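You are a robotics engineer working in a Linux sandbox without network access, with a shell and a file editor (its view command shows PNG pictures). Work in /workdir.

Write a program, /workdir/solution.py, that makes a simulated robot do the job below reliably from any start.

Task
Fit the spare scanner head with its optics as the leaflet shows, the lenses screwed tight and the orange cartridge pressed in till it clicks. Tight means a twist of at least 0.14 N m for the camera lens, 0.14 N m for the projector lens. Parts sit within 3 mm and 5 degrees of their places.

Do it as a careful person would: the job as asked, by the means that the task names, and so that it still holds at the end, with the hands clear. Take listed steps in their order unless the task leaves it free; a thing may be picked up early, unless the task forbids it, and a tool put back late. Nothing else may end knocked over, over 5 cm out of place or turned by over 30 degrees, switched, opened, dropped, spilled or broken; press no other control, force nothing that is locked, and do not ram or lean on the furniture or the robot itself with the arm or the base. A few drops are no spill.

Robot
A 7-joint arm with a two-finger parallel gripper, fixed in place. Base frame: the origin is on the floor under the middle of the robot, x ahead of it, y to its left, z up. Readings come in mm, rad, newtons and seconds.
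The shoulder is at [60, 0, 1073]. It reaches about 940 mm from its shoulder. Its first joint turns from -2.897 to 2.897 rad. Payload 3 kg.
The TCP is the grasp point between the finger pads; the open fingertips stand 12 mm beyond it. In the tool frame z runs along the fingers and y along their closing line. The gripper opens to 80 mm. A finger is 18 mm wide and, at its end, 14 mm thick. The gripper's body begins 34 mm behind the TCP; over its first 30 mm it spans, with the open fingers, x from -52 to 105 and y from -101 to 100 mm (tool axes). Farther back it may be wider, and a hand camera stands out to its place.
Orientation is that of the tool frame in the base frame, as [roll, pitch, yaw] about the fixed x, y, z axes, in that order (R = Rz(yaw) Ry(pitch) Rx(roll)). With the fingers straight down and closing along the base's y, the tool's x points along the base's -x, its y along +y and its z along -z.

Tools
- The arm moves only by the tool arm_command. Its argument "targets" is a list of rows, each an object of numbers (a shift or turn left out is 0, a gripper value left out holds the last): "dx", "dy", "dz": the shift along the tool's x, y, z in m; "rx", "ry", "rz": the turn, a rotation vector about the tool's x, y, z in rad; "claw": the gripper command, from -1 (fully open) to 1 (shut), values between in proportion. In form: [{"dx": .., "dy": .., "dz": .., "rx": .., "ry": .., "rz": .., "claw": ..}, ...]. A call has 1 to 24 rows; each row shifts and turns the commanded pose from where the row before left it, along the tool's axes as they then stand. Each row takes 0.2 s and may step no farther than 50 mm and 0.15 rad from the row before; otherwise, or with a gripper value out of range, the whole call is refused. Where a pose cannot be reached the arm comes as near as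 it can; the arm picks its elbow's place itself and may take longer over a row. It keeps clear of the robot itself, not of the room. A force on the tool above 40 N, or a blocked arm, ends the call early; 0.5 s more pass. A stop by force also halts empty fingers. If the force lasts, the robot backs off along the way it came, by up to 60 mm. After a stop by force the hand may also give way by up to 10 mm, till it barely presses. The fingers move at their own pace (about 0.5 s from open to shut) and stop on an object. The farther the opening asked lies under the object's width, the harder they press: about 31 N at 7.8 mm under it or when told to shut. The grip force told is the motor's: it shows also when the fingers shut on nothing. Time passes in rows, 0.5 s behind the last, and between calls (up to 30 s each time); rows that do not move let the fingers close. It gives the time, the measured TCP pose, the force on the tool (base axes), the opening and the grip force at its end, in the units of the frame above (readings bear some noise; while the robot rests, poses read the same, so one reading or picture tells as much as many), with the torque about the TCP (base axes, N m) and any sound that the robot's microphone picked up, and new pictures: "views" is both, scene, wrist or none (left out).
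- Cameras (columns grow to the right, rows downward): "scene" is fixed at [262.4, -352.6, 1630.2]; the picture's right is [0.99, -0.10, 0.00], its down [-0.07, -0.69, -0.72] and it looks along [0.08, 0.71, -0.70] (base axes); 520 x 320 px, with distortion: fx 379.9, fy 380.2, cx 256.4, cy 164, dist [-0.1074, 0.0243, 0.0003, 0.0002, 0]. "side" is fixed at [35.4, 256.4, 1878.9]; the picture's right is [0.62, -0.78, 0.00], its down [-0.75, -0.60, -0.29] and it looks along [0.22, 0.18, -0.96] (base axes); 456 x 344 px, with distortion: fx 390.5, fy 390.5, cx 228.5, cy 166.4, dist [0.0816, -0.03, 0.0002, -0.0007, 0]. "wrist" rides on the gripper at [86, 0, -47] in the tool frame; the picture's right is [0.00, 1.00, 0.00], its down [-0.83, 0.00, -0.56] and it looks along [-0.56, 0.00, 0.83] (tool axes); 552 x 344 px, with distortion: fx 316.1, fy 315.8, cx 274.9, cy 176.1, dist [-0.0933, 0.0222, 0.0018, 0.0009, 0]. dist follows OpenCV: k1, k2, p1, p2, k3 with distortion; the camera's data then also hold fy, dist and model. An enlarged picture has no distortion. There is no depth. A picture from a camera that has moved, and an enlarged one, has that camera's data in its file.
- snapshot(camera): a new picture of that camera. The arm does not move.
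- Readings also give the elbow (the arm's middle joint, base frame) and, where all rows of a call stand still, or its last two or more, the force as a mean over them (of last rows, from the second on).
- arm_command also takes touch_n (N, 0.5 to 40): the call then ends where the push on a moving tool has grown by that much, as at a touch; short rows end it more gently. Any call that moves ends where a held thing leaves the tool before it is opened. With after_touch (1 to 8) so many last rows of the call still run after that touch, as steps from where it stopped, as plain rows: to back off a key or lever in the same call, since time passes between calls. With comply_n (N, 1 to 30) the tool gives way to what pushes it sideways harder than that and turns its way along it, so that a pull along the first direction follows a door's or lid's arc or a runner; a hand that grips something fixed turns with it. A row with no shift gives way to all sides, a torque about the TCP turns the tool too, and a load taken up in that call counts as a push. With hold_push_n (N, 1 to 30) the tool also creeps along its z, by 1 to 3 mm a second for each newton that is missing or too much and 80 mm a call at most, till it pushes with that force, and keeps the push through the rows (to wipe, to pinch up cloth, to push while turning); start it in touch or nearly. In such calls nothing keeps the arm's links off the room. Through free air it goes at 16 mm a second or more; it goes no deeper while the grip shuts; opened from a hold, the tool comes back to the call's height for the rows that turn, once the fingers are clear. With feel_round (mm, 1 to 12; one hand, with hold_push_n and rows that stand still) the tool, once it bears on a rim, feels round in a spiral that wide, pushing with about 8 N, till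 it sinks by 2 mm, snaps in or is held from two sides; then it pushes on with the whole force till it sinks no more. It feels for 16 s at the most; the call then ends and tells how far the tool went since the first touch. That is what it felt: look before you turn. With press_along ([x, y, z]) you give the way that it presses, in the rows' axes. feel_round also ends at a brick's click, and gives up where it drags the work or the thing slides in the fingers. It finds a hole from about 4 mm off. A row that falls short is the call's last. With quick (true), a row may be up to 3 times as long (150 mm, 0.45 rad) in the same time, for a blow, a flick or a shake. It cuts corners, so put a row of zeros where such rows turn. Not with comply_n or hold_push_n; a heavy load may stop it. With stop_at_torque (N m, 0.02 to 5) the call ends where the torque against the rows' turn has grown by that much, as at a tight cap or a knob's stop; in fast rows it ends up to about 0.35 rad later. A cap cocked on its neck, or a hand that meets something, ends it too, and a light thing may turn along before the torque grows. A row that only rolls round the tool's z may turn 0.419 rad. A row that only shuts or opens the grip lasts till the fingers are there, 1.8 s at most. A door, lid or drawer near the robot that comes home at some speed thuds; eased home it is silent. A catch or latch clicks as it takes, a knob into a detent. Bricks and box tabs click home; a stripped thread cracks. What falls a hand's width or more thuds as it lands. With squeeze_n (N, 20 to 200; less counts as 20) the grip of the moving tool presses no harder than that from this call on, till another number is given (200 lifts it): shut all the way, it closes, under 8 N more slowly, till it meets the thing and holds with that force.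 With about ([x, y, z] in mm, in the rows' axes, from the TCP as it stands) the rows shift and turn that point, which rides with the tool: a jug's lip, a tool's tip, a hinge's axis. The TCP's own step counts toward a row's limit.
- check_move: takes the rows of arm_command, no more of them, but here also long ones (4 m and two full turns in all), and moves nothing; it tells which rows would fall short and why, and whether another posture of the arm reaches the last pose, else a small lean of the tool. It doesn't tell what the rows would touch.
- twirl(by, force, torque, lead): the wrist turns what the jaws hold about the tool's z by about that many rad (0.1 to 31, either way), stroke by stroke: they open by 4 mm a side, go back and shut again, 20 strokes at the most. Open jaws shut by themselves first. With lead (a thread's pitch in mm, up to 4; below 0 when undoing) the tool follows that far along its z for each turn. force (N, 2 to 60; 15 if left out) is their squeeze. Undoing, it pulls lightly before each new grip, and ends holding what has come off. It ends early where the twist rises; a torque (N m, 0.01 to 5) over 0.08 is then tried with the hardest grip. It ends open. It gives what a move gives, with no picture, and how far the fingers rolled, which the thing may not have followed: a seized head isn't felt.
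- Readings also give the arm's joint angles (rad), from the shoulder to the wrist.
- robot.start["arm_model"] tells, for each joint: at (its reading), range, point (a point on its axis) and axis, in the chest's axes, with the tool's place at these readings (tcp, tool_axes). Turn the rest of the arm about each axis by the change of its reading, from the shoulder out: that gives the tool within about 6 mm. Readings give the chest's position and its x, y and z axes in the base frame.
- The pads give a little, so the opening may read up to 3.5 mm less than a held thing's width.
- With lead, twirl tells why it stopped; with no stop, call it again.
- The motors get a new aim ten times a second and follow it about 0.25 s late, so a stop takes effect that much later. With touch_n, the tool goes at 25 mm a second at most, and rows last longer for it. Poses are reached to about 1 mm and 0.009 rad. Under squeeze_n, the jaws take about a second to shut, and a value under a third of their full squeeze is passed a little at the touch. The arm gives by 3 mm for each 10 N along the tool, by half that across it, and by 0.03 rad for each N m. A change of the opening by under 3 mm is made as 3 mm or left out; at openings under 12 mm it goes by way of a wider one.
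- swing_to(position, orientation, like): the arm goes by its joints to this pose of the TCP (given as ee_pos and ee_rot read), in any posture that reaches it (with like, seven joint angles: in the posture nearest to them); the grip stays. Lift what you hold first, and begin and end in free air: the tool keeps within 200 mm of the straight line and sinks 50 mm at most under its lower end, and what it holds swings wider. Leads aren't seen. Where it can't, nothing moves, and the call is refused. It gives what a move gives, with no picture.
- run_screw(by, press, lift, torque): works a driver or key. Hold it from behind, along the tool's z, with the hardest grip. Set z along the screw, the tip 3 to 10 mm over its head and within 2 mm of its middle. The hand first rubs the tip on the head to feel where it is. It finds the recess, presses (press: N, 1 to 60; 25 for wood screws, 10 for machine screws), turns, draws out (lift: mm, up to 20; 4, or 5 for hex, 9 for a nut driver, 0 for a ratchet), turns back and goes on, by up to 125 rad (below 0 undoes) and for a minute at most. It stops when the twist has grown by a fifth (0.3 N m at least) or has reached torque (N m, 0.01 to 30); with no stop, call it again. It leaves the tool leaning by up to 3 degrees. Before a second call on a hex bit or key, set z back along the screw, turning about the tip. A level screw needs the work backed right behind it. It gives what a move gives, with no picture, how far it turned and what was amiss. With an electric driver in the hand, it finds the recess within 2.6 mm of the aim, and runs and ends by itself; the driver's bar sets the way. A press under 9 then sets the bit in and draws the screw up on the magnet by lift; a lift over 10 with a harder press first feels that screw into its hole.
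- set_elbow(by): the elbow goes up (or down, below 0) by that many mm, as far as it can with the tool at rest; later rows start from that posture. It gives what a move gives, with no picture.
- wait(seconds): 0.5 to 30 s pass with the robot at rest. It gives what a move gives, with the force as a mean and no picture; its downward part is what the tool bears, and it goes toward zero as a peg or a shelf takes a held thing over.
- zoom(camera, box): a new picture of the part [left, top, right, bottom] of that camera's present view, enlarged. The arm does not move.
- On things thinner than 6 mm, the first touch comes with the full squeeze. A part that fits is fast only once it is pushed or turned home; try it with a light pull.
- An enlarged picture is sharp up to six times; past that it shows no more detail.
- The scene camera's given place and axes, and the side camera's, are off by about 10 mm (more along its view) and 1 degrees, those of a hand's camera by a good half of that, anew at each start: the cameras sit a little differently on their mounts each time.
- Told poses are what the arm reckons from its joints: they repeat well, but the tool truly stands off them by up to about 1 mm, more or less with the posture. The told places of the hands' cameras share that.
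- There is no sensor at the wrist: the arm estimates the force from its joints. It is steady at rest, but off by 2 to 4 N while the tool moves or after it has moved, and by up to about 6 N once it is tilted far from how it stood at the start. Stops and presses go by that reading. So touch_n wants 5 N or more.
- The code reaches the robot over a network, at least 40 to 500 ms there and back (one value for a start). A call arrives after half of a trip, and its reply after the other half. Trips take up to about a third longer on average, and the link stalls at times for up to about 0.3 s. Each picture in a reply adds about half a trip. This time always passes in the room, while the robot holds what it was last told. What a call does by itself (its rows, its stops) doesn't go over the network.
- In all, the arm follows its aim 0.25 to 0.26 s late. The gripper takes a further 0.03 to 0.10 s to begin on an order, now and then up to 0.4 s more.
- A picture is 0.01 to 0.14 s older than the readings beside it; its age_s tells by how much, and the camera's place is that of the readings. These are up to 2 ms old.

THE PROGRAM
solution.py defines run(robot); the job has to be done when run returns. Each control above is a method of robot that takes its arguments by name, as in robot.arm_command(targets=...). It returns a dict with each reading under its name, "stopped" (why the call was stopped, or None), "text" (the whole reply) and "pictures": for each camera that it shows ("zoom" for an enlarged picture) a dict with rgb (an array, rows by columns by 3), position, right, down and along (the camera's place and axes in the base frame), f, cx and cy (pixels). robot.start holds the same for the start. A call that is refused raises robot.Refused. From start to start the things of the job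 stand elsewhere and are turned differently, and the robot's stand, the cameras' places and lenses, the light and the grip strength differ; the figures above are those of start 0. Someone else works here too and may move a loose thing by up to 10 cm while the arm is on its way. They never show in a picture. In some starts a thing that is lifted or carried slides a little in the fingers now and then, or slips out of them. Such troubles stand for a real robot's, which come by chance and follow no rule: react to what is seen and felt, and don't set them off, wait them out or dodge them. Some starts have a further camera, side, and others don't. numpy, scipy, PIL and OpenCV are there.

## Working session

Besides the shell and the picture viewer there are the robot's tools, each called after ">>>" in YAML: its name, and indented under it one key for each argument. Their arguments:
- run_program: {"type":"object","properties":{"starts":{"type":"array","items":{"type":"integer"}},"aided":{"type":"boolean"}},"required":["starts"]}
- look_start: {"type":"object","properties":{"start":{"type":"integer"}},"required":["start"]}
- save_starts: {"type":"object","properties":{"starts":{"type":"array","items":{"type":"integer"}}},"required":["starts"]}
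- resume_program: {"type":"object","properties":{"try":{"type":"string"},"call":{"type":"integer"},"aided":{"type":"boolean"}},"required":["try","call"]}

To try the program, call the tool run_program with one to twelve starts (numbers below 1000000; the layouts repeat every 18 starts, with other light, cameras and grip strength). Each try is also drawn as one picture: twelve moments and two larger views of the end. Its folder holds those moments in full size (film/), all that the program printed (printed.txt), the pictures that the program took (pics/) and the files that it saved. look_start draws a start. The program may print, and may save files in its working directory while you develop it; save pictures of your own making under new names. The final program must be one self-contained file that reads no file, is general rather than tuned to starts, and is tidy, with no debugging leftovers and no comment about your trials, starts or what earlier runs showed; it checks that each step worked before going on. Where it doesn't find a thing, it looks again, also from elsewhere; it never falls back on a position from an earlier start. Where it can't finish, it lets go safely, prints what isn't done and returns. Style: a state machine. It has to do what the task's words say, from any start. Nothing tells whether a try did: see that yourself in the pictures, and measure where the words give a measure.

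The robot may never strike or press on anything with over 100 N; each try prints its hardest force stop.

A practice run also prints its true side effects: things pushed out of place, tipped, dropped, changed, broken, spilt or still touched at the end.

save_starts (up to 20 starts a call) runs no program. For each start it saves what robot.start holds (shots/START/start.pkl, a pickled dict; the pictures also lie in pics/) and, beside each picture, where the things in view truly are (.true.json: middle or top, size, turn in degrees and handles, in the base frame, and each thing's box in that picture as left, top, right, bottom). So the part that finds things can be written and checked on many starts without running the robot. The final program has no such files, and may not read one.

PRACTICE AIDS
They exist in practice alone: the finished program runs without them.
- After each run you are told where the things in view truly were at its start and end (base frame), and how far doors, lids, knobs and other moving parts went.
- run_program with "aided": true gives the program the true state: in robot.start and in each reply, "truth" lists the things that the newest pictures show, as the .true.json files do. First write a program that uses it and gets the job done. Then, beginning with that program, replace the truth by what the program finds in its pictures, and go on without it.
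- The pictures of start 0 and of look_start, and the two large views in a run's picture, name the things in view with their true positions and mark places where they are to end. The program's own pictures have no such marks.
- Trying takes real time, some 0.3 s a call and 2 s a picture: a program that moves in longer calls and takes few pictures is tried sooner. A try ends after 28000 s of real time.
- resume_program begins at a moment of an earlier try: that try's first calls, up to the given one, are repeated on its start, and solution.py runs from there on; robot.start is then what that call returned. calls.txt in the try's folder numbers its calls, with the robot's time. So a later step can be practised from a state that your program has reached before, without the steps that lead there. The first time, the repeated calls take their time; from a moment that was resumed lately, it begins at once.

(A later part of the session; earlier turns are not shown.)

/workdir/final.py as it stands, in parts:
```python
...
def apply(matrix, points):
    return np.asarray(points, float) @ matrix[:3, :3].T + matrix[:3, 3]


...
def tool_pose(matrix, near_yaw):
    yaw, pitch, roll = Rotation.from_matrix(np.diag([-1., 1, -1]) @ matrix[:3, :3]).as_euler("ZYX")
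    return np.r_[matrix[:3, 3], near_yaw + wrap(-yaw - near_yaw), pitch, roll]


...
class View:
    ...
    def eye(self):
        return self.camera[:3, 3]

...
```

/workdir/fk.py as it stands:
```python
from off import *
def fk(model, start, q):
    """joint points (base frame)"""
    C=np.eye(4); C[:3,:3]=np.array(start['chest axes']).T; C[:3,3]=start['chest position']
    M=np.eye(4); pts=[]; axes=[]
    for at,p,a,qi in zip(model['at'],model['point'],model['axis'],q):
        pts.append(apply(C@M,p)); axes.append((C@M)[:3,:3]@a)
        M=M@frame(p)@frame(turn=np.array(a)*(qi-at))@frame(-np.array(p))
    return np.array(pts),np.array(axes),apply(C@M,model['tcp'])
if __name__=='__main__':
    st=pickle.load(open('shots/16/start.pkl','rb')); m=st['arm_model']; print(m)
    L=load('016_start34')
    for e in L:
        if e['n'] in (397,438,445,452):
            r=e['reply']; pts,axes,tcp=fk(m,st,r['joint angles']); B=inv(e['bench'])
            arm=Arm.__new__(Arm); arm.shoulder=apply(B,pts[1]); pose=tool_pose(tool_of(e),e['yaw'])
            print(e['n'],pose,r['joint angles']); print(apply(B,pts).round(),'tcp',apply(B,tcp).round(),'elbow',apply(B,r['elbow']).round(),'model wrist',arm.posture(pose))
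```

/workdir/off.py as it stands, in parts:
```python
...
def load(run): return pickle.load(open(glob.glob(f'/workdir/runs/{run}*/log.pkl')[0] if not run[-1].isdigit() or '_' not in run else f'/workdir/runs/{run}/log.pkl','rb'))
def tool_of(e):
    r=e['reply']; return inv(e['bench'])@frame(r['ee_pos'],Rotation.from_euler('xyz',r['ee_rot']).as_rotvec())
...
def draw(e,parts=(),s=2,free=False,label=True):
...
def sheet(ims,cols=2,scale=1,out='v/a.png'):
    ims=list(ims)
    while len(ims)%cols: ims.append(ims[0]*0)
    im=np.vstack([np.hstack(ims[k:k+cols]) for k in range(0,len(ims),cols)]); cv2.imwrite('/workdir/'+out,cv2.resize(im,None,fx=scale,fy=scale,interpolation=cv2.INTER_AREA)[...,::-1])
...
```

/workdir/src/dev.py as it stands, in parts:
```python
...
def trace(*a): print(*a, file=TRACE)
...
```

```bash
cd /workdir && cat > t15.py <<'E'
from fk import *
st=pickle.load(open('shots/16/start.pkl','rb')); m=st['arm_model']
def swivel(pts):
    S,E,W=pts[1],pts[3],pts[5]; u=(W-S)/norm(W-S); v=(E-S)-u*((E-S)@u); up=np.array([0,0,1.])-u*u[2]
    return np.arctan2(np.cross(up,v)@u,up@v)
if __name__=='__main__':
  for k,v in m.items(): print(k,v)
  s={'chest axes':np.eye(3),'chest position':[0,0,1073]}
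  for run,q in (('019_start34',[-0.56, 1.346, -1.061, 1.618, 0.545, 1.763, -0.81]),('019_start32',[1.035, 1.312, 0.108, 0.953, -1.166, 0.059, -2.065])):
    L=load(run); B=inv(L[-1]['bench']); pts,axes,tcp=fk(m,s,q); print(apply(B,pts).round().tolist(),(axes@B[:3,:3].T)[5],apply(B,tcp),swivel(pts))
  for run,lo,hi in (('019_start34',340,600),('019_start32',60,170)):
    for e in load(run):
        if lo<e['n']<hi:
            r=e['reply']; pts,axes,tcp=fk(m,s,r['joint angles']); print(e['n'],e['state'],tool_pose(tool_of(e),e['yaw']),np.array(r['joint angles']),'sw %.2f'%swivel(pts))
E
python3 t15.py
```

```text
at [-1.49348, -0.49306, -0.01623, 2.51868, -0.00855, 1.11631, -1.5036]
range [[-2.86234, 2.86234], [-1.72788, 1.72788], [-2.86234, 2.86234], [0.10472, 3.03687], [-2.86234, 2.86234], [-0.57596, 3.12414], [-3.64774, 2.07694]]
point [[60.0, 0.0, 0.0], [60.0, 0.0, 0.0], [48.4, 149.1, 278.4], [52.7, 76.6, 317.4], [77.5, -303.8, 222.8], [77.5, -303.8, 222.8], [83.3, -391.6, 115.8]]
axis [[0.0, 0.0, 1.0], [0.997, 0.0772, 0.0], [-0.0366, 0.4719, 0.8809], [0.998, 0.063, 0.0077], [0.0599, -0.8963, -0.4394], [0.9978, 0.0667, 0.0], [0.0, 0.0004, -1.0]]
slides [False, False, False, False, False, False, False]
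tcp [83.3, -391.5, 15.8]
tool_axes [[-1.0, 0.0004, 0.0], [0.0004, 1.0, 0.0004], [0.0, 0.0004, -1.0]]
[[-507.0, 78.0, 333.0], [-507.0, 78.0, 333.0], [-207.0, 146.0, 403.0], [-182.0, 78.0, 364.0], [-5.0, -228.0, 194.0], [-5.0, -228.0, 194.0], [-83.0, -269.0, 87.0]] [ 0.57  0.54 -0.62] [-164.73 -241.51   36.29] -1.063759285639305
[[-657.0, 45.0, 334.0], [-657.0, 45.0, 334.0], [-361.0, 119.0, 414.0], [-342.0, 133.0, 335.0], [-12.0, 245.0, 154.0], [-12.0, 245.0, 154.0], [69.0, 350.0, 116.0]] [-0.69  0.29 -0.66] [141.24 371.85  49.95] 0.10851197035124933
351 sight [-150.54  -40.39  121.9     1.57   -0.      0.01] [-0.68 -0.06 -0.44  2.81 -0.05  0.39 -1.85] sw 0.03
353 sight [-150.4   -39.4    62.8     1.57    0.      0.  ] [-0.69  0.18 -0.34  2.78  0.29  0.2  -2.1 ] sw -0.06
371 sight [-115.65 -201.05  120.4     0.     -0.     -0.01] [-0.73  0.24 -0.64  2.46  0.3   0.51 -0.84] sw -0.14
373 sight [-116.36 -200.34   61.3     0.      0.      0.  ] [-0.83  0.41 -0.5   2.43  0.5   0.4  -0.97] sw -0.19
391 sight [  18.4  -240.83  121.      0.96    0.      0.  ] [-0.91  0.53 -0.43  1.96  0.33  0.71 -1.71] sw -0.22
393 sight [  19.39 -241.53   61.9     0.96    0.      0.  ] [-0.96  0.65 -0.38  1.94  0.39  0.62 -1.75] sw -0.23
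413 sight [ 127.4  -391.04  120.8     0.      0.      0.  ] [-1.17  1.13 -0.5   0.91  0.48  1.19 -0.8 ] sw -0.45
415 sight [ 128.89 -391.12   62.     -0.01   -0.     -0.01] [-1.2   1.24 -0.46  0.85  0.49  1.14 -0.79] sw -0.44
437 sight [  65.55 -324.77   80.4    -1.82    0.92   -0.25] [-1.27  1.08 -0.54  1.25  1.34  1.59  0.58] sw -0.47
439 sight [  91.01 -285.46   45.5    -1.81    0.92   -0.25] [-1.22  1.12 -0.49  1.27  1.37  1.51  0.57] sw -0.45
453 sight [ -79.7  -354.15  105.1     1.86   -0.38    0.  ] [-1.42  0.67 -0.24  1.67  0.34  1.19 -2.89] sw -0.15
457 survey [-104.79 -299.91  269.9     0.      0.15   -0.  ] [-1.07  0.15 -0.46  2.04 -0.04  1.08 -0.72] sw -0.07
461 survey [-104.85    0.05  270.3     0.      0.15    0.  ] [-0.78 -0.26 -0.18  2.49 -0.08  1.06 -0.12] sw 0.05
465 survey [-104.42  300.36  270.9     0.      0.15   -0.  ] [-0.47 -0.12  0.16  2.34  0.1   1.05  0.42] sw -0.02
469 sight [ -69.37 -341.71  104.5     2.32   -0.38    0.  ] [-1.05  0.79 -0.61  1.61  0.44  1.28 -3.36] sw -0.42
471 sight [ -83.94 -325.58   50.2     2.32   -0.38    0.  ] [-1.06  0.83 -0.57  1.71  0.47  1.16 -3.38] sw -0.41
489 sight [-153.7  -238.38  132.8     0.      0.      0.  ] [-0.1   0.74 -1.36  2.4   1.04  0.87 -1.43] sw -0.72
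493 sight [-166.43 -242.05  132.7     0.      0.      0.  ] [-0.1   0.74 -1.38  2.43  1.04  0.87 -1.46] sw -0.73
495 sight [-167.35 -241.13   74.3    -0.01   -0.     -0.01] [-0.25  0.8  -1.17  2.4   1.19  0.8  -1.54] sw -0.73
61 sight [ 61.7  244.78 117.    -1.44   0.     0.  ] [ 1.24  0.89 -0.26  1.29  0.24  0.99  1.6 ] sw -0.20
63 sight [ 61.56 244.36  57.4   -1.44   0.     0.  ] [ 1.25  1.   -0.27  1.27  0.28  0.91  1.58] sw -0.22
85 sight [ 77.61 357.42  84.5    3.44   0.82   0.  ] [ 1.27  1.03 -0.29  1.32 -1.46 -0.15 -1.48] sw -0.25
87 sight [117.76 369.62  44.6    3.44   0.82   0.  ] [ 1.07  1.23  0.02  1.09 -1.23  0.01 -1.93] sw 0.02
96 survey [-104.32 -301.09  270.4    -0.      0.15   -0.  ] [ 0.47  0.46 -0.27  1.58  0.04  1.24 -0.58] sw -0.12
100 survey [-104.41   -0.57  269.7    -0.      0.15   -0.  ] [ 0.78  0.16 -0.07  2.    0.    1.13 -0.08] sw -0.01
104 survey [-105.99  300.03  269.8     0.      0.15    0.  ] [1.12 0.31 0.09 1.79 0.03 1.18 0.41] sw 0.03
109 sight [ 80.09 358.05  84.1    3.44   0.82  -0.  ] [ 1.13  1.01 -0.08  1.31 -1.58 -0.04 -1.51] sw -0.07
111 sight [120.17 370.46  43.7    3.44   0.82  -0.01] [ 1.02  1.24  0.11  1.06 -1.31  0.06 -1.93] sw 0.11
120 survey [-104.39 -299.89  271.7     0.      0.16    0.  ] [ 0.42  0.45 -0.2   1.58  0.01  1.24 -0.56] sw -0.09
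124 survey [-104.77   -0.07  270.2     0.      0.15    0.  ] [ 0.72  0.16 -0.01  1.99 -0.02  1.14 -0.07] sw -0.00
128 survey [-104.01  300.45  269.9    -0.      0.15   -0.  ] [ 1.    0.32  0.23  1.78 -0.01  1.18  0.44] sw 0.07
132 sight [ 72.31 388.63  84.9    3.04   0.82   0.  ] [ 1.15  0.98  0.12  1.36 -1.5   0.45 -1.35] sw 0.10
134 sight [114.85 382.5   44.6    3.04   0.82  -0.  ] [ 1.11  1.2   0.14  1.08 -1.42  0.44 -1.5 ] sw 0.14
148 sight [-156.57  198.22  117.1     0.01    0.      0.  ] [ 0.94  0.29  0.14  2.32 -0.08  0.54  0.34] sw 0.04
150 sight [-156.22  198.57   57.7    -0.      0.      0.  ] [ 0.96  0.44  0.11  2.29 -0.12  0.41  0.38] sw 0.05
169 sight [-134.65  409.06  141.2     0.01    0.     -0.  ] [ 1.18  0.52  0.24  1.88 -0.16  0.76  0.71] sw 0.12
```

```bash
cd /workdir && python3 - <<'E'
from off import *
import os
ims=[]
for run in sorted(os.listdir('runs')):
    if run[:3] not in ('014','015','016','019'): continue
    L=load(run); seen=set()
    for e in L:
        for t in e['reply'].get('truth',[]):
            if t.get('tilt',0)>30 and 'cartridge' not in t['name'] and not e['held'] and (t['name'],t['tilt']//20) not in seen:
                seen.add((t['name'],t['tilt']//20)); print(run,e['n'],e['state'],t)
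    for l in open(f'runs/{run}/trace.txt'):
        if 'left the tool' in l: print('   slip',run,l[:100].strip())
L=load('015_start14')
es=[e for e in L if e['state']=='sight' and e['target'][0]=='filter']
print([e['n'] for e in es])
sheet([draw(e,s=2)[200:600,350:750] for e in es[-6:]],3)
E
```

```text
014_start0 36 sight {'name': 'green data plug', 'centre': [-145.0, 930.0, 748.0], 'size': [18.0, 16.0, 59.0], 'yaw': -45.0, 'tilt': 90, 'foot_top_z': [740.0, 756.0]}
014_start3 36 sight {'name': 'green data plug', 'centre': [556.0, 710.0, 748.0], 'size': [18.0, 16.0, 59.0], 'yaw': -90.0, 'tilt': 90, 'foot_top_z': [740.0, 756.0]}
014_start7 53 sight {'name': 'green data plug', 'centre': [-109.0, 966.0, 748.0], 'size': [18.0, 16.0, 59.0], 'yaw': -45.0, 'tilt': 90, 'foot_top_z': [740.0, 756.0]}
015_start1 36 sight {'name': 'green data plug', 'centre': [605.0, 710.0, 748.0], 'size': [18.0, 16.0, 59.0], 'yaw': -90.0, 'tilt': 90, 'foot_top_z': [740.0, 756.0]}
015_start10 74 sight {'name': 'green data plug', 'centre': [32.0, 966.0, 748.0], 'size': [18.0, 16.0, 59.0], 'yaw': -45.0, 'tilt': 90, 'foot_top_z': [740.0, 756.0]}
015_start11 54 sight {'name': 'green data plug', 'centre': [-74.0, 1001.0, 748.0], 'size': [18.0, 16.0, 59.0], 'yaw': -45.0, 'tilt': 90, 'foot_top_z': [740.0, 756.0]}
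015_start14 36 sight {'name': 'green data plug', 'centre': [32.0, 966.0, 748.0], 'size': [18.0, 16.0, 59.0], 'yaw': -45.0, 'tilt': 90, 'foot_top_z': [740.0, 756.0]}
015_start14 94 sight {'name': 'blue filter', 'centre': [300.0, 678.0, 749.0], 'size': [25.0, 25.0, 18.0], 'yaw': -114.0, 'tilt': 180, 'foot_top_z': [740.0, 758.0]}
015_start15 56 sight {'name': 'green data plug', 'centre': [556.0, 610.0, 748.0], 'size': [18.0, 16.0, 59.0], 'yaw': -90.0, 'tilt': 90, 'foot_top_z': [740.0, 756.0]}
015_start16 154 sight {'name': 'green data plug', 'centre': [895.0, 109.0, 748.0], 'size': [18.0, 16.0, 59.0], 'yaw': -135.0, 'tilt': 90, 'foot_top_z': [740.0, 756.0]}
015_start17 74 sight {'name': 'green data plug', 'centre': [605.0, 810.0, 748.0], 'size': [18.0, 16.0, 59.0], 'yaw': -90.0, 'tilt': 90, 'foot_top_z': [740.0, 756.0]}
   slip 015_start17 #266 t366 n3 [-133.6 451.6 82.5 | -0.000 0.001 -0.004] F[-0.4, 2.2, -0.3] Tz-0.03 w0.0 q7 1.00  ro
   slip 015_start17 !! Setback('the arm was stopped: stopped in row 3: the held thing left the tool; the commanded po
015_start2 197 sight {'name': 'green data plug', 'centre': [-39.0, 1036.0, 748.0], 'size': [18.0, 16.0, 59.0], 'yaw': -45.0, 'tilt': 90, 'foot_top_z': [740.0, 756.0]}
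   slip 015_start2 #346 t520 n3 [-107.7 -1.6 72.1 | -0.005 0.000 -0.002] F[0.3, 2.1, -1.5] Tz-0.07 w0.0 q7 0.29  row
   slip 015_start2 !! Setback('the arm was stopped: stopped in row 3: the held thing left the tool; the commanded po
015_start6 75 sight {'name': 'green data plug', 'centre': [67.0, 1001.0, 748.0], 'size': [18.0, 16.0, 59.0], 'yaw': -45.0, 'tilt': 90, 'foot_top_z': [740.0, 756.0]}
015_start6 239 sight {'name': 'red drive plug', 'centre': [-33.0, 1099.0, 748.0], 'size': [18.0, 16.0, 56.0], 'yaw': -45.0, 'tilt': 90, 'foot_top_z': [740.0, 756.0]}
016_start20 198 sight {'name': 'green data plug', 'centre': [-39.0, 1036.0, 748.0], 'size': [18.0, 16.0, 59.0], 'yaw': -45.0, 'tilt': 90, 'foot_top_z': [740.0, 756.0]}
016_start23 151 sight {'name': 'green data plug', 'centre': [32.0, 966.0, 748.0], 'size': [18.0, 16.0, 59.0], 'yaw': -45.0, 'tilt': 90, 'foot_top_z': [740.0, 756.0]}
016_start23 277 sight {'name': 'red drive plug', 'centre': [-68.0, 1063.0, 748.0], 'size': [18.0, 16.0, 56.0], 'yaw': -45.0, 'tilt': 90, 'foot_top_z': [740.0, 756.0]}
   slip 016_start23 #85 t126 n8 [-110.9 19.1 100.4 | -0.231 0.003 -0.002] F[-0.7, -0.9, -0.2] Tz-0.17 w0.0 q7 0.30  ro
   slip 016_start23 !! Setback('the arm was stopped: stopped in row 7: the held thing left the tool; the commanded po
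016_start29 64 sight {'name': 'green data plug', 'centre': [-74.0, 1001.0, 748.0], 'size': [18.0, 16.0, 59.0], 'yaw': -45.0, 'tilt': 90, 'foot_top_z': [740.0, 756.0]}
016_start29 88 sight {'name': 'red drive plug', 'centre': [-174.0, 1099.0, 748.0], 'size': [18.0, 16.0, 56.0], 'yaw': -45.0, 'tilt': 90, 'foot_top_z': [740.0, 756.0]}
016_start30 36 sight {'name': 'green data plug', 'centre': [-39.0, 966.0, 748.0], 'size': [18.0, 16.0, 59.0], 'yaw': -45.0, 'tilt': 90, 'foot_top_z': [740.0, 756.0]}
016_start31 254 sight {'name': 'green data plug', 'centre': [-3.0, 930.0, 748.0], 'size': [18.0, 16.0, 59.0], 'yaw': -45.0, 'tilt': 90, 'foot_top_z': [740.0, 756.0]}
016_start31 256 sight {'name': 'red drive plug', 'centre': [-104.0, 1028.0, 748.0], 'size': [18.0, 16.0, 56.0], 'yaw': -45.0, 'tilt': 90, 'foot_top_z': [740.0, 756.0]}
016_start32 244 survey {'name': 'green data plug', 'centre': [32.0, 966.0, 748.0], 'size': [18.0, 16.0, 59.0], 'yaw': -45.0, 'tilt': 90, 'foot_top_z': [740.0, 756.0]}
016_start36 36 sight {'name': 'green data plug', 'centre': [-145.0, 930.0, 748.0], 'size': [18.0, 16.0, 59.0], 'yaw': -45.0, 'tilt': 90, 'foot_top_z': [740.0, 756.0]}
016_start36 80 sight {'name': 'red drive plug', 'centre': [-245.0, 1028.0, 748.0], 'size': [18.0, 16.0, 56.0], 'yaw': -45.0, 'tilt': 90, 'foot_top_z': [740.0, 756.0]}
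016_start36 190 survey {'name': 'camera lens', 'centre': [315.0, 565.0, 765.0], 'size': [46.0, 46.0, 50.0], 'yaw': -2.0, 'tilt': 180, 'foot_top_z': [740.0, 790.0]}
   slip 016_start36 #148 t269 n4 [-88.3 120.4 167.1 | 0.640 -0.005 0.004] F[2.2, 0.8, 0.0] Tz0.15 w0.0 q7 -0.23  row 4
   slip 016_start36 !! Setback('the arm was stopped: stopped in row 4: the held thing left the tool; the commanded po
016_start39 36 sight {'name': 'green data plug', 'centre': [555.0, 710.0, 748.0], 'size': [18.0, 16.0, 59.0], 'yaw': -90.0, 'tilt': 90, 'foot_top_z': [740.0, 756.0]}
016_start39 247 sight {'name': 'red drive plug', 'centre': [554.0, 850.0, 748.0], 'size': [18.0, 16.0, 56.0], 'yaw': -90.0, 'tilt': 90, 'foot_top_z': [740.0, 756.0]}
016_start40 78 sight {'name': 'green data plug', 'centre': [-180.0, 966.0, 748.0], 'size': [18.0, 16.0, 59.0], 'yaw': -45.0, 'tilt': 90, 'foot_top_z': [740.0, 756.0]}
016_start40 164 sight {'name': 'red drive plug', 'centre': [-280.0, 1063.0, 748.0], 'size': [18.0, 16.0, 56.0], 'yaw': -45.0, 'tilt': 90, 'foot_top_z': [740.0, 756.0]}
   slip 016_start40 #351 t533 n2 [-151.8 -39.4 67.0 | 1.563 -0.000 -0.002] F[-2.0, 1.2, -0.3] Tz-0.07 w0.0 q7 -1.19  r
   slip 016_start40 !! Setback('the arm was stopped: stopped in row 2: the held thing left the tool; the commanded po
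019_start23 105 sight {'name': 'green data plug', 'centre': [32.0, 966.0, 748.0], 'size': [18.0, 16.0, 59.0], 'yaw': -45.0, 'tilt': 90, 'foot_top_z': [740.0, 756.0]}
019_start23 254 sight {'name': 'red drive plug', 'centre': [-68.0, 1063.0, 748.0], 'size': [18.0, 16.0, 56.0], 'yaw': -45.0, 'tilt': 90, 'foot_top_z': [740.0, 756.0]}
019_start27 61 sight {'name': 'green data plug', 'centre': [-74.0, 1001.0, 748.0], 'size': [18.0, 16.0, 59.0], 'yaw': -45.0, 'tilt': 90, 'foot_top_z': [740.0, 756.0]}
019_start29 61 sight {'name': 'green data plug', 'centre': [-74.0, 1001.0, 748.0], 'size': [18.0, 16.0, 59.0], 'yaw': -45.0, 'tilt': 90, 'foot_top_z': [740.0, 756.0]}
019_start29 83 sight {'name': 'red drive plug', 'centre': [-174.0, 1099.0, 748.0], 'size': [18.0, 16.0, 56.0], 'yaw': -45.0, 'tilt': 90, 'foot_top_z': [740.0, 756.0]}
019_start36 41 sight {'name': 'green data plug', 'centre': [-145.0, 930.0, 748.0], 'size': [18.0, 16.0, 59.0], 'yaw': -45.0, 'tilt': 90, 'foot_top_z': [740.0, 756.0]}
019_start36 83 sight {'name': 'red drive plug', 'centre': [-245.0, 1028.0, 748.0], 'size': [18.0, 16.0, 56.0], 'yaw': -45.0, 'tilt': 90, 'foot_top_z': [740.0, 756.0]}
019_start36 229 survey {'name': 'projector lens', 'centre': [123.0, 675.0, 765.0], 'size': [46.0, 46.0, 50.0], 'yaw': 130.0, 'tilt': 180, 'foot_top_z': [740.0, 790.0]}
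   slip 019_start36 #103 t158 n12 [0.0 399.8 60.1 | 0.002 0.002 0.004] F[1.3, -0.1, 0.5] Tz0.02 w0.0 q7 0.75 {'touch_n
   slip 019_start36 #222 t340 n12 [35.5 275.6 84.4 | -0.002 0.000 -0.002] F[0.5, -0.1, -1.3] Tz0.0 w0.0 q7 0.56 {'touc
019_start39 41 sight {'name': 'green data plug', 'centre': [555.0, 710.0, 748.0], 'size': [18.0, 16.0, 59.0], 'yaw': -90.0, 'tilt': 90, 'foot_top_z': [740.0, 756.0]}
019_start40 82 sight {'name': 'green data plug', 'centre': [-180.0, 966.0, 748.0], 'size': [18.0, 16.0, 59.0], 'yaw': -45.0, 'tilt': 90, 'foot_top_z': [740.0, 756.0]}
019_start40 174 sight {'name': 'red drive plug', 'centre': [-280.0, 1063.0, 748.0], 'size': [18.0, 16.0, 56.0], 'yaw': -45.0, 'tilt': 90, 'foot_top_z': [740.0, 756.0]}
[36, 38, 54, 56, 76, 78, 94, 98, 100]
```

View /workdir/v/a.png

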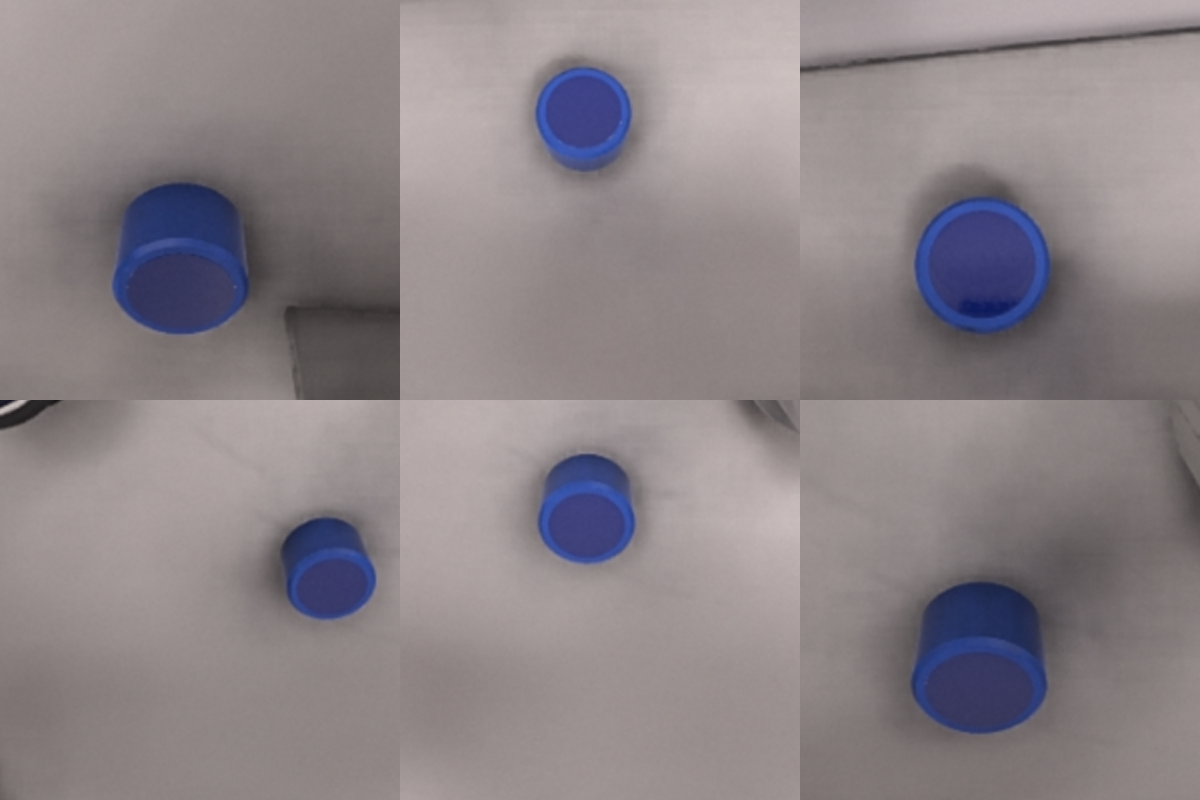

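```bash
cd /workdir && wc -l src/* && cat src/a_base.py && cat src/c_arm.py
```

```text
  198 src/a_base.py
  295 src/b_vision.py
  210 src/c_arm.py
  237 src/d_plan.py
   73 src/dev.py
  405 src/e_job.py
   24 src/x1.py
 1442 total
"""Fit the spare scanner head: filters, lenses, guard, hoods and drying cartridge.

Lengths are in mm and angles in rad. Places are kept in the bench frame: its origin is on
the table under the middle of the head, x points to the wall, y to the left and z up.
A tool pose is [x, y, z, yaw, pitch, roll]; with all angles zero the fingers point down and
the hand camera is on the robot's side, and a positive pitch raises that camera.
"""
from contextlib import suppress
from dataclasses import dataclass
from functools import cached_property
from itertools import combinations, product

import cv2
import numpy as np
from numpy.linalg import inv, norm
from scipy.ndimage import gaussian_filter1d, map_coordinates
from scipy.optimize import least_squares
from scipy.spatial.transform import Rotation


class Setback(Exception):
    """A step did not go as it should; the program takes stock and tries again."""


# ---------------------------------------------------------------- geometry

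UP, YAW, PITCH = np.eye(6)[2:5]


def frame(position=(0, 0, 0), turn=(0, 0, 0)):
    matrix = np.eye(4)
    matrix[:3, :3] = Rotation.from_rotvec(turn).as_matrix()
    matrix[:3, 3] = position
    return matrix


def apply(matrix, points):
    return np.asarray(points, float) @ matrix[:3, :3].T + matrix[:3, 3]


def nudged(matrix, change):
    """The frame shifted by change[:3] and turned about its own origin by change[3:6]."""
    result = frame(matrix[:3, 3] + change[:3], change[3:6])
    result[:3, :3] = result[:3, :3] @ matrix[:3, :3]
    return result


def tool_frame(pose):
    matrix = frame(pose[:3])
    matrix[:3, :3] = Rotation.from_euler("ZYX", [pose[3], np.pi + pose[4], pose[5]]).as_matrix()
    return matrix


def tool_pose(matrix, near_yaw):
    yaw, pitch, roll = Rotation.from_matrix(np.diag([-1., 1, -1]) @ matrix[:3, :3]).as_euler("ZYX")
    return np.r_[matrix[:3, 3], near_yaw + wrap(-yaw - near_yaw), pitch, roll]


def wrap(angle):
    return (angle + np.pi) % (2 * np.pi) - np.pi


def heading(vector):
    return np.arctan2(vector[1], vector[0])


def between(start, goal, step, turn):
    """Evenly spaced poses after start, up to goal."""
    change = goal - start
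    count = max(1, int(np.ceil(max(norm(change[:3]) / step, norm(change[3:]) / turn))))
    return [start + change * (k + 1) / count for k in range(count)]


@dataclass
class Solid:
    """A box or, with two half sizes (radius and half height), a cylinder."""
    place: np.ndarray
    half: tuple

    def distance(self, points):
        local = np.abs((points - self.place[:3, 3]) @ self.place[:3, :3])
        if len(self.half) == 2:
            local = np.stack([np.hypot(local[..., 0], local[..., 1]), local[..., 2]], -1)
        outside = local - self.half
        return norm(np.maximum(outside, 0), axis=-1) + np.minimum(outside.max(-1), 0)

    def skin(self, spacing=12):
        """Points spread over the surface."""
        half = self.half if len(self.half) == 3 else (self.half[0], *self.half)
        grid = np.array(list(product(*(np.linspace(-h, h, int(2 * h / spacing) + 2) for h in half))))
        points = grid[np.isclose(np.abs(grid), half).any(1)]
        if len(self.half) == 2:
            points[:, :2] /= np.maximum(norm(points[:, :2], axis=1, keepdims=True) / half[0], 1)
        return apply(self.place, points)


def box(x, y, z):
    spans = np.array([x, y, z], float)
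    return Solid(frame(spans.mean(1)), tuple(np.ptp(spans, axis=1) / 2))


# ---------------------------------------------------------------- the things of the job

@dataclass(frozen=True)
class Round:
    """A cone, a hole through one, or a flat disc, about the z axis of a part."""
    low: float
    low_radius: float
    high: float
    high_radius: float
    hole: bool = False
    offset: float = 0.


@dataclass(frozen=True)
class Kind:
    name: str
    colour: str
    outline: tuple      # what is looked for, with heights from the middle of the part
    radius: float
    height: float
    width: float = 0.   # between the pads
    tips: float = 0.    # height of the fingertips over the underside, in the grip
    seat: float = 0.    # height of the underside once the part is set in
    entry: float = 0.   # how far above that it can catch on a rim
    rim: float = 0.     # the opening at which the fingertips bear on its top edge


FILTER = Kind("filter", "blue", (Round(-9, 12.5, 9, 12.5),), 12.5, 18, 25, 10, 55, 8, 19)
CAMERA = Kind("camera lens", "dark", (Round(-25, 23, 5, 23), Round(5, 19, 25, 19),
                                      Round(25, 16.4, 25, 16.4, True)), 23, 50, 38, 32.5, 58, 5, 32)
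PROJECTOR = Kind("projector lens", "dark", (Round(25, 15, 25, 15),), 23, 50, 38, 32.5, 58, 5, 32)
HOOD = Kind("hood", "dark", (Round(-14, 23.5, 14, 27),), 27, 28, 53, 14, 85, 20, 44)
CARTRIDGE = Kind("cartridge", "orange", (Round(-19, 10, 7, 10), Round(7, 12, 19, 12)),
                 12, 38, 24, 26, 55, 12)
GUARD = Kind("guard", "yellow", tuple(Round(-12, radius, -4, radius, radius < 25, offset)
                                      for offset in (-90, 0, 90) for radius in (24, 29.5)),
             29.5, 24, 12, 15, 55, 50)
GUARD_RING = Kind("guard ring", "yellow", GUARD.outline[2:4], 29.5, 24)
MOUNT = Kind("mount", "bright", (Round(0, 17, 0, 17), Round(0, 13, 0, 13, True)), 17, 0)
LENSES = (CAMERA, PROJECTOR)

USUAL_TABLE_HEIGHT = 740
TABLE_HALF = (200, 545)
HEAD_HEIGHT, MOUNT_HEIGHT, MOUNT_PITCH = 55, 62, 90
MOUNTS_Y, PORT_Y = (115, 25, -65), -130
TAB_OFFSET, TAB_LENGTH = 45, 24
THREAD, THREAD_DEPTH = 3 * 2 * np.pi, 3
FURNITURE = (
    box((-45, 45), (-160, 160), (0, HEAD_HEIGHT)),                      # head
    *(Solid(frame((0, y, 59)), (17, 4)) for y in MOUNTS_Y),
    Solid(frame((0, PORT_Y, 61)), (16, 6)),
    box((85, 200), (-223, 223), (0, 70)),                               # shelf
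    Solid(frame((148, 0, 215), (0, 0.34, 0)), (10, 211, 160)),          # leaflet
    box((200, 600), (-900, 900), (0, 900)),                             # wall
)


@dataclass(eq=False)
class Part:
    kind: Kind
    place: np.ndarray       # origin in its middle, z along its axis
    support: float = 1.     # share of its outline that lies on edges in the picture

    @property
    def middle(self):
        return self.place[:3, 3]

    @property
    def axis(self):
        return self.place[:3, 2]

    @property
    def upright(self):
        return self.axis[2] > 0.9

    def solids(self):
        if self.kind is GUARD:
            return [Solid(self.place @ frame((0, 0, -8)), (30, 120, 4)),
                    Solid(self.place, (6, 56, 12))]
        rounds = CAMERA.outline[:2] if self.kind in LENSES else self.kind.outline
        return [Solid(self.place @ frame((0, 0, (piece.low + piece.high) / 2)),
                      (piece.high_radius, (piece.high - piece.low) / 2)) for piece in rounds]

    def skin(self):
        return np.vstack([solid.skin(8) for solid in self.solids()])

    def seen_from(self, matrix):
        return Part(self.kind, matrix @ self.place)


def standing(kind, x, y, floor=0., yaw=0.):
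    return Part(kind, frame((x, y, floor + kind.height / 2), (0, 0, yaw)))


def lying(kind, x, y, yaw):
    """The part on its side, its top end toward yaw."""
    return Part(kind, frame((x, y, kind.radius - 1), (0, 0, yaw)) @ frame(turn=(0, 1.49, 0)))


# ---------------------------------------------------------------- the arm

FULLY_OPEN, EMPTY = 80, 0.8
TOUCH = 8
UPPER_ARM, FOREARM, FOREARM_DIP, WRIST_BACK, WRIST_SIDE = 326.6, 392.8, 0.21, 207, 88
WRIST_RADIUS, WRIST_SAG = 65, 130     # a hand that leans sideways lets the wrist sink
HAND_BODY = np.vstack([solid.skin(14) for solid in (
    box((-19, 19), (-101, 101), (-100, -34)),
    box((-26, 26), (-70, 70), (-100, -55)),
    box((-32, 32), (-45, 45), (-110, -75)),
    Solid(frame((0, 0, -180)), (46, 70)),
    box((-33, 33), (-90, -40), (-210, -120)),
    box((72, 108), (-16, 16), (-78, -37)),       # camera
    box((-52, 72), (-12, 12), (-85, -40)))])


def fingers(opening):
    """Points on each of the two fingers, in the tool frame."""
    finger = np.array([[x * (9 + 1.5 * up), opening / 2 + y * (14 + 12 * up), 12 - 46 * up]
                       for x, y, up in product((-1, 0, 1), (0, 0.5, 1), np.linspace(0, 1, 8))])
    return finger, finger * [1, -1, 1]


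def camera_frame(picture):
    matrix = frame(picture["position"])
    matrix[:3, :3] = np.array([picture["right"], picture["down"], picture["along"]]).T
    return matrix


def backed(pose, distance):
    """The pose drawn back along the fingers."""
    return np.r_[apply(tool_frame(pose), [0, 0, -distance]), pose[3:]]


def claw(opening):
    return float(np.clip(1 - 2 * opening / FULLY_OPEN, -1, 1))


class Arm:
    """Moves and looks in the bench frame, and keeps track of the commanded pose."""

    def __init__(self, robot):
        self.robot = robot
        self.reply = robot.start
        self.sounds = ""
        self.bench = np.eye(4)
        self.aim = tool_pose(self.tool, 0)
        self.mount = inv(self.tool) @ camera_frame(robot.start["pictures"]["wrist"])
        self.shoulder = np.add(robot.start["chest position"], robot.start["arm_model"]["point"][1])

    @property
    def tool(self):
        turn = Rotation.from_euler("xyz", self.reply["ee_rot"]).as_rotvec()
        return inv(self.bench) @ frame(self.reply["ee_pos"], turn)

    @property
    def pose(self):
        return tool_pose(self.tool, self.aim[3])

    @property
    def width(self):
        return self.reply["width"]

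    @property
    def force(self):
        return self.reply["ft_force"] @ self.bench[:3, :3]

    @property
    def twist(self):
        return self.reply["ft_torque"][2]

    def shift_bench(self, change):
        """Let the bench frame be this frame from now on."""
        self.bench = self.bench @ change
        self.shoulder = apply(inv(change), self.shoulder)
        self.aim = tool_pose(inv(change) @ tool_frame(self.aim), self.aim[3] - heading(change[:, 0]))

    def bearing(self, point):
        return heading(point[:3] - self.shoulder)

    def posture(self, pose):
        """With the elbow up: the wrist's place, and its bend in and across the plane of the arm."""
        tool = tool_frame(pose)
        wrist = behind = apply(tool, [0, 0, -WRIST_BACK])
        for _ in range(3):
            reach = wrist - self.shoulder
            plane = frame(turn=(0, 0, heading(reach)))[:3, :3]
            ahead, across, up = tool[:3, 2] @ plane
            cosine = (reach @ reach + FOREARM ** 2 - UPPER_ARM ** 2) / (2 * norm(reach) * FOREARM)
            slope = np.arcsin(reach[2] / norm(reach)) - np.arccos(min(cosine, 1)) - FOREARM_DIP
            bend = wrap(slope - np.arctan2(up, ahead))
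            slope += max(0.2 - bend, 0)
            forearm = plane @ [np.cos(slope), 0, np.sin(slope)]
            inward = tool[:3, 2] * (forearm @ tool[:3, 2]) - forearm
            wrist = behind + WRIST_SIDE * inward / norm(inward)
        return wrist, bend, across

    def reaches(self, pose, ease=0.):
        """Whether the arm takes this pose, with ease (rad) to spare in its wrist."""
        wrist, bend, across = self.posture(pose)
        last_joint = self.bearing(pose) - pose[3]
        last_joint -= wrap(heading(apply(inv(tool_frame(pose)), wrist)) + last_joint)
        return (norm(wrist - self.shoulder) < UPPER_ARM + FOREARM - 4 - 60 * max(ease, 0)
                and (bend > 0.12 + ease / 2 or (abs(across) < 0.08 and bend > ease - 0.4))
                and abs(last_joint + 0.785) < 2.78 - ease)

    def rows(self, poses):
        frames = [tool_frame(pose) for pose in (self.aim, *poses)]
        steps = [inv(before) @ after for before, after in zip(frames, frames[1:])]
        return [dict(zip(("dx", "dy", "dz", "rx", "ry", "rz"),
                         [*(step[:3, 3] / 1000).tolist(),
                          *Rotation.from_matrix(step[:3, :3]).as_rotvec().tolist()]))
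                for step in steps]

    def can_follow(self, poses):
        """Whether the robot itself finds this path within reach."""
        path = [pose for start, goal in zip((self.aim, *poses), poses)
                for pose in between(start, goal, 400, 0.9)]
        try:
            return "fall short" not in self.robot.check_move(targets=self.rows(path))["text"]
        except self.robot.Refused:
            return False

    def command(self, rows, goal, **options):
        """Run the rows, which lead to goal. Tells whether they ran to their end."""
        self.reply = self.robot.arm_command(targets=rows, **options)
        self.sounds += str(self.reply.get("heard", ""))
        self.aim = np.array(goal, float)
        miss = self.pose - self.aim
        yielded = self.reply["stopped"] or "hold_push_n" in options or norm(miss[:3]) > 3.5
        self.aim += miss * (1 if yielded else 0.3)
        return not self.reply["stopped"]

    def advance(self, goal, step=45, opening=None, **options):
        """Go straight to goal. Tells whether nothing stopped the arm."""
        poses = between(self.aim, np.asarray(goal, float), step, 0.14)
        while poses:
            rows = self.rows(poses[:24])
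            if opening is not None:
                rows[0]["claw"] = claw(opening)
            if not self.command(rows, poses[:24][-1], **options):
                return False
            poses = poses[24:]
        return True

    def move(self, goal, **options):
        if not self.advance(goal, **options):
            raise Setback(f"the arm was stopped: {self.reply['stopped']}")

    def feel(self, goal, near=0.):
        """Go toward goal till something is in the way. Tells whether the hand came near enough.

        The force reading can feign a light touch, so an early stop is tried again more firmly.
        """
        return any(self.advance(goal, step=4, touch_n=force) or norm((self.pose - goal)[:3]) < near
                   for force in (TOUCH, TOUCH + 5))

    def push(self, force, rows, **options):
        self.command([{}] * rows, self.aim, hold_push_n=force, **options)

    def roll(self, angle, step, **options):
        """Turn the hand clockwise about its own axis. Tells whether nothing stopped it."""
        count = max(1, int(np.ceil(abs(angle) / step)))
        return self.command([{"rz": angle / count}] * count, self.aim - angle * YAW, **options)

    def grip(self, opening):
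        self.command([{"claw": claw(opening)}], self.aim)

    def look(self):
        """A picture from the hand camera, with the fingers masked."""
        self.command([{}], self.aim, views="wrist")
        cover = [apply(self.tool, finger * [1.15, 1, 1.1]) for finger in fingers(self.width - 2)]
        return View(self.reply["pictures"]["wrist"], self.tool @ self.mount, cover)

    def calibrate(self, shots):
        """From (view, tool frame) pairs of the mounts, correct the camera's place and the bench."""
        rings = [standing(MOUNT, 0, y, MOUNT_HEIGHT) for y in MOUNTS_Y]
        spread = np.r_[[6] * 3, [0.015] * 3, 20, 20, 0, 0, 0, 0.05, [0.1] * 3 * len(shots)]

        def pose_cameras(values):
            change = values * spread
            for (view, tool), slack in zip(shots, change[12:].reshape(-1, 3)):
                view.camera = (frame(slack) @ inv(frame(change[6:9], change[9:12])) @ tool
                               @ nudged(self.mount, change))

        def misses(values):
            pose_cameras(values)
            return np.concatenate([values] + [((view.project(points) - found) * normals).sum(1)
                                              for view, points, found, normals in seen])

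        values = np.zeros(len(spread))
        for reach, span in ((16, 3), (0, 3), (0, 2)):
            pose_cameras(values)
            seen = []
            for (view, _), ring in product(shots, rings):
                match = slid(view, ring, reach)
                points, found, normals = sightings(view, match, span)
                if match.support > 0.6 and len(points) > 50:
                    seen.append((view, apply(ring.place, points), found, normals))
            if len(seen) < 2 * len(shots):
                raise Setback("the mounts were not seen clearly")
            fit = least_squares(misses, values, loss="soft_l1", f_scale=1.5)
            values = fit.x
        if np.median(np.abs(fit.fun)) > 0.8:
            raise Setback("the pictures of the mounts do not agree")
        change = values * spread
        self.mount = nudged(self.mount, change)
        self.shift_bench(frame(change[6:9], change[9:12]))
```

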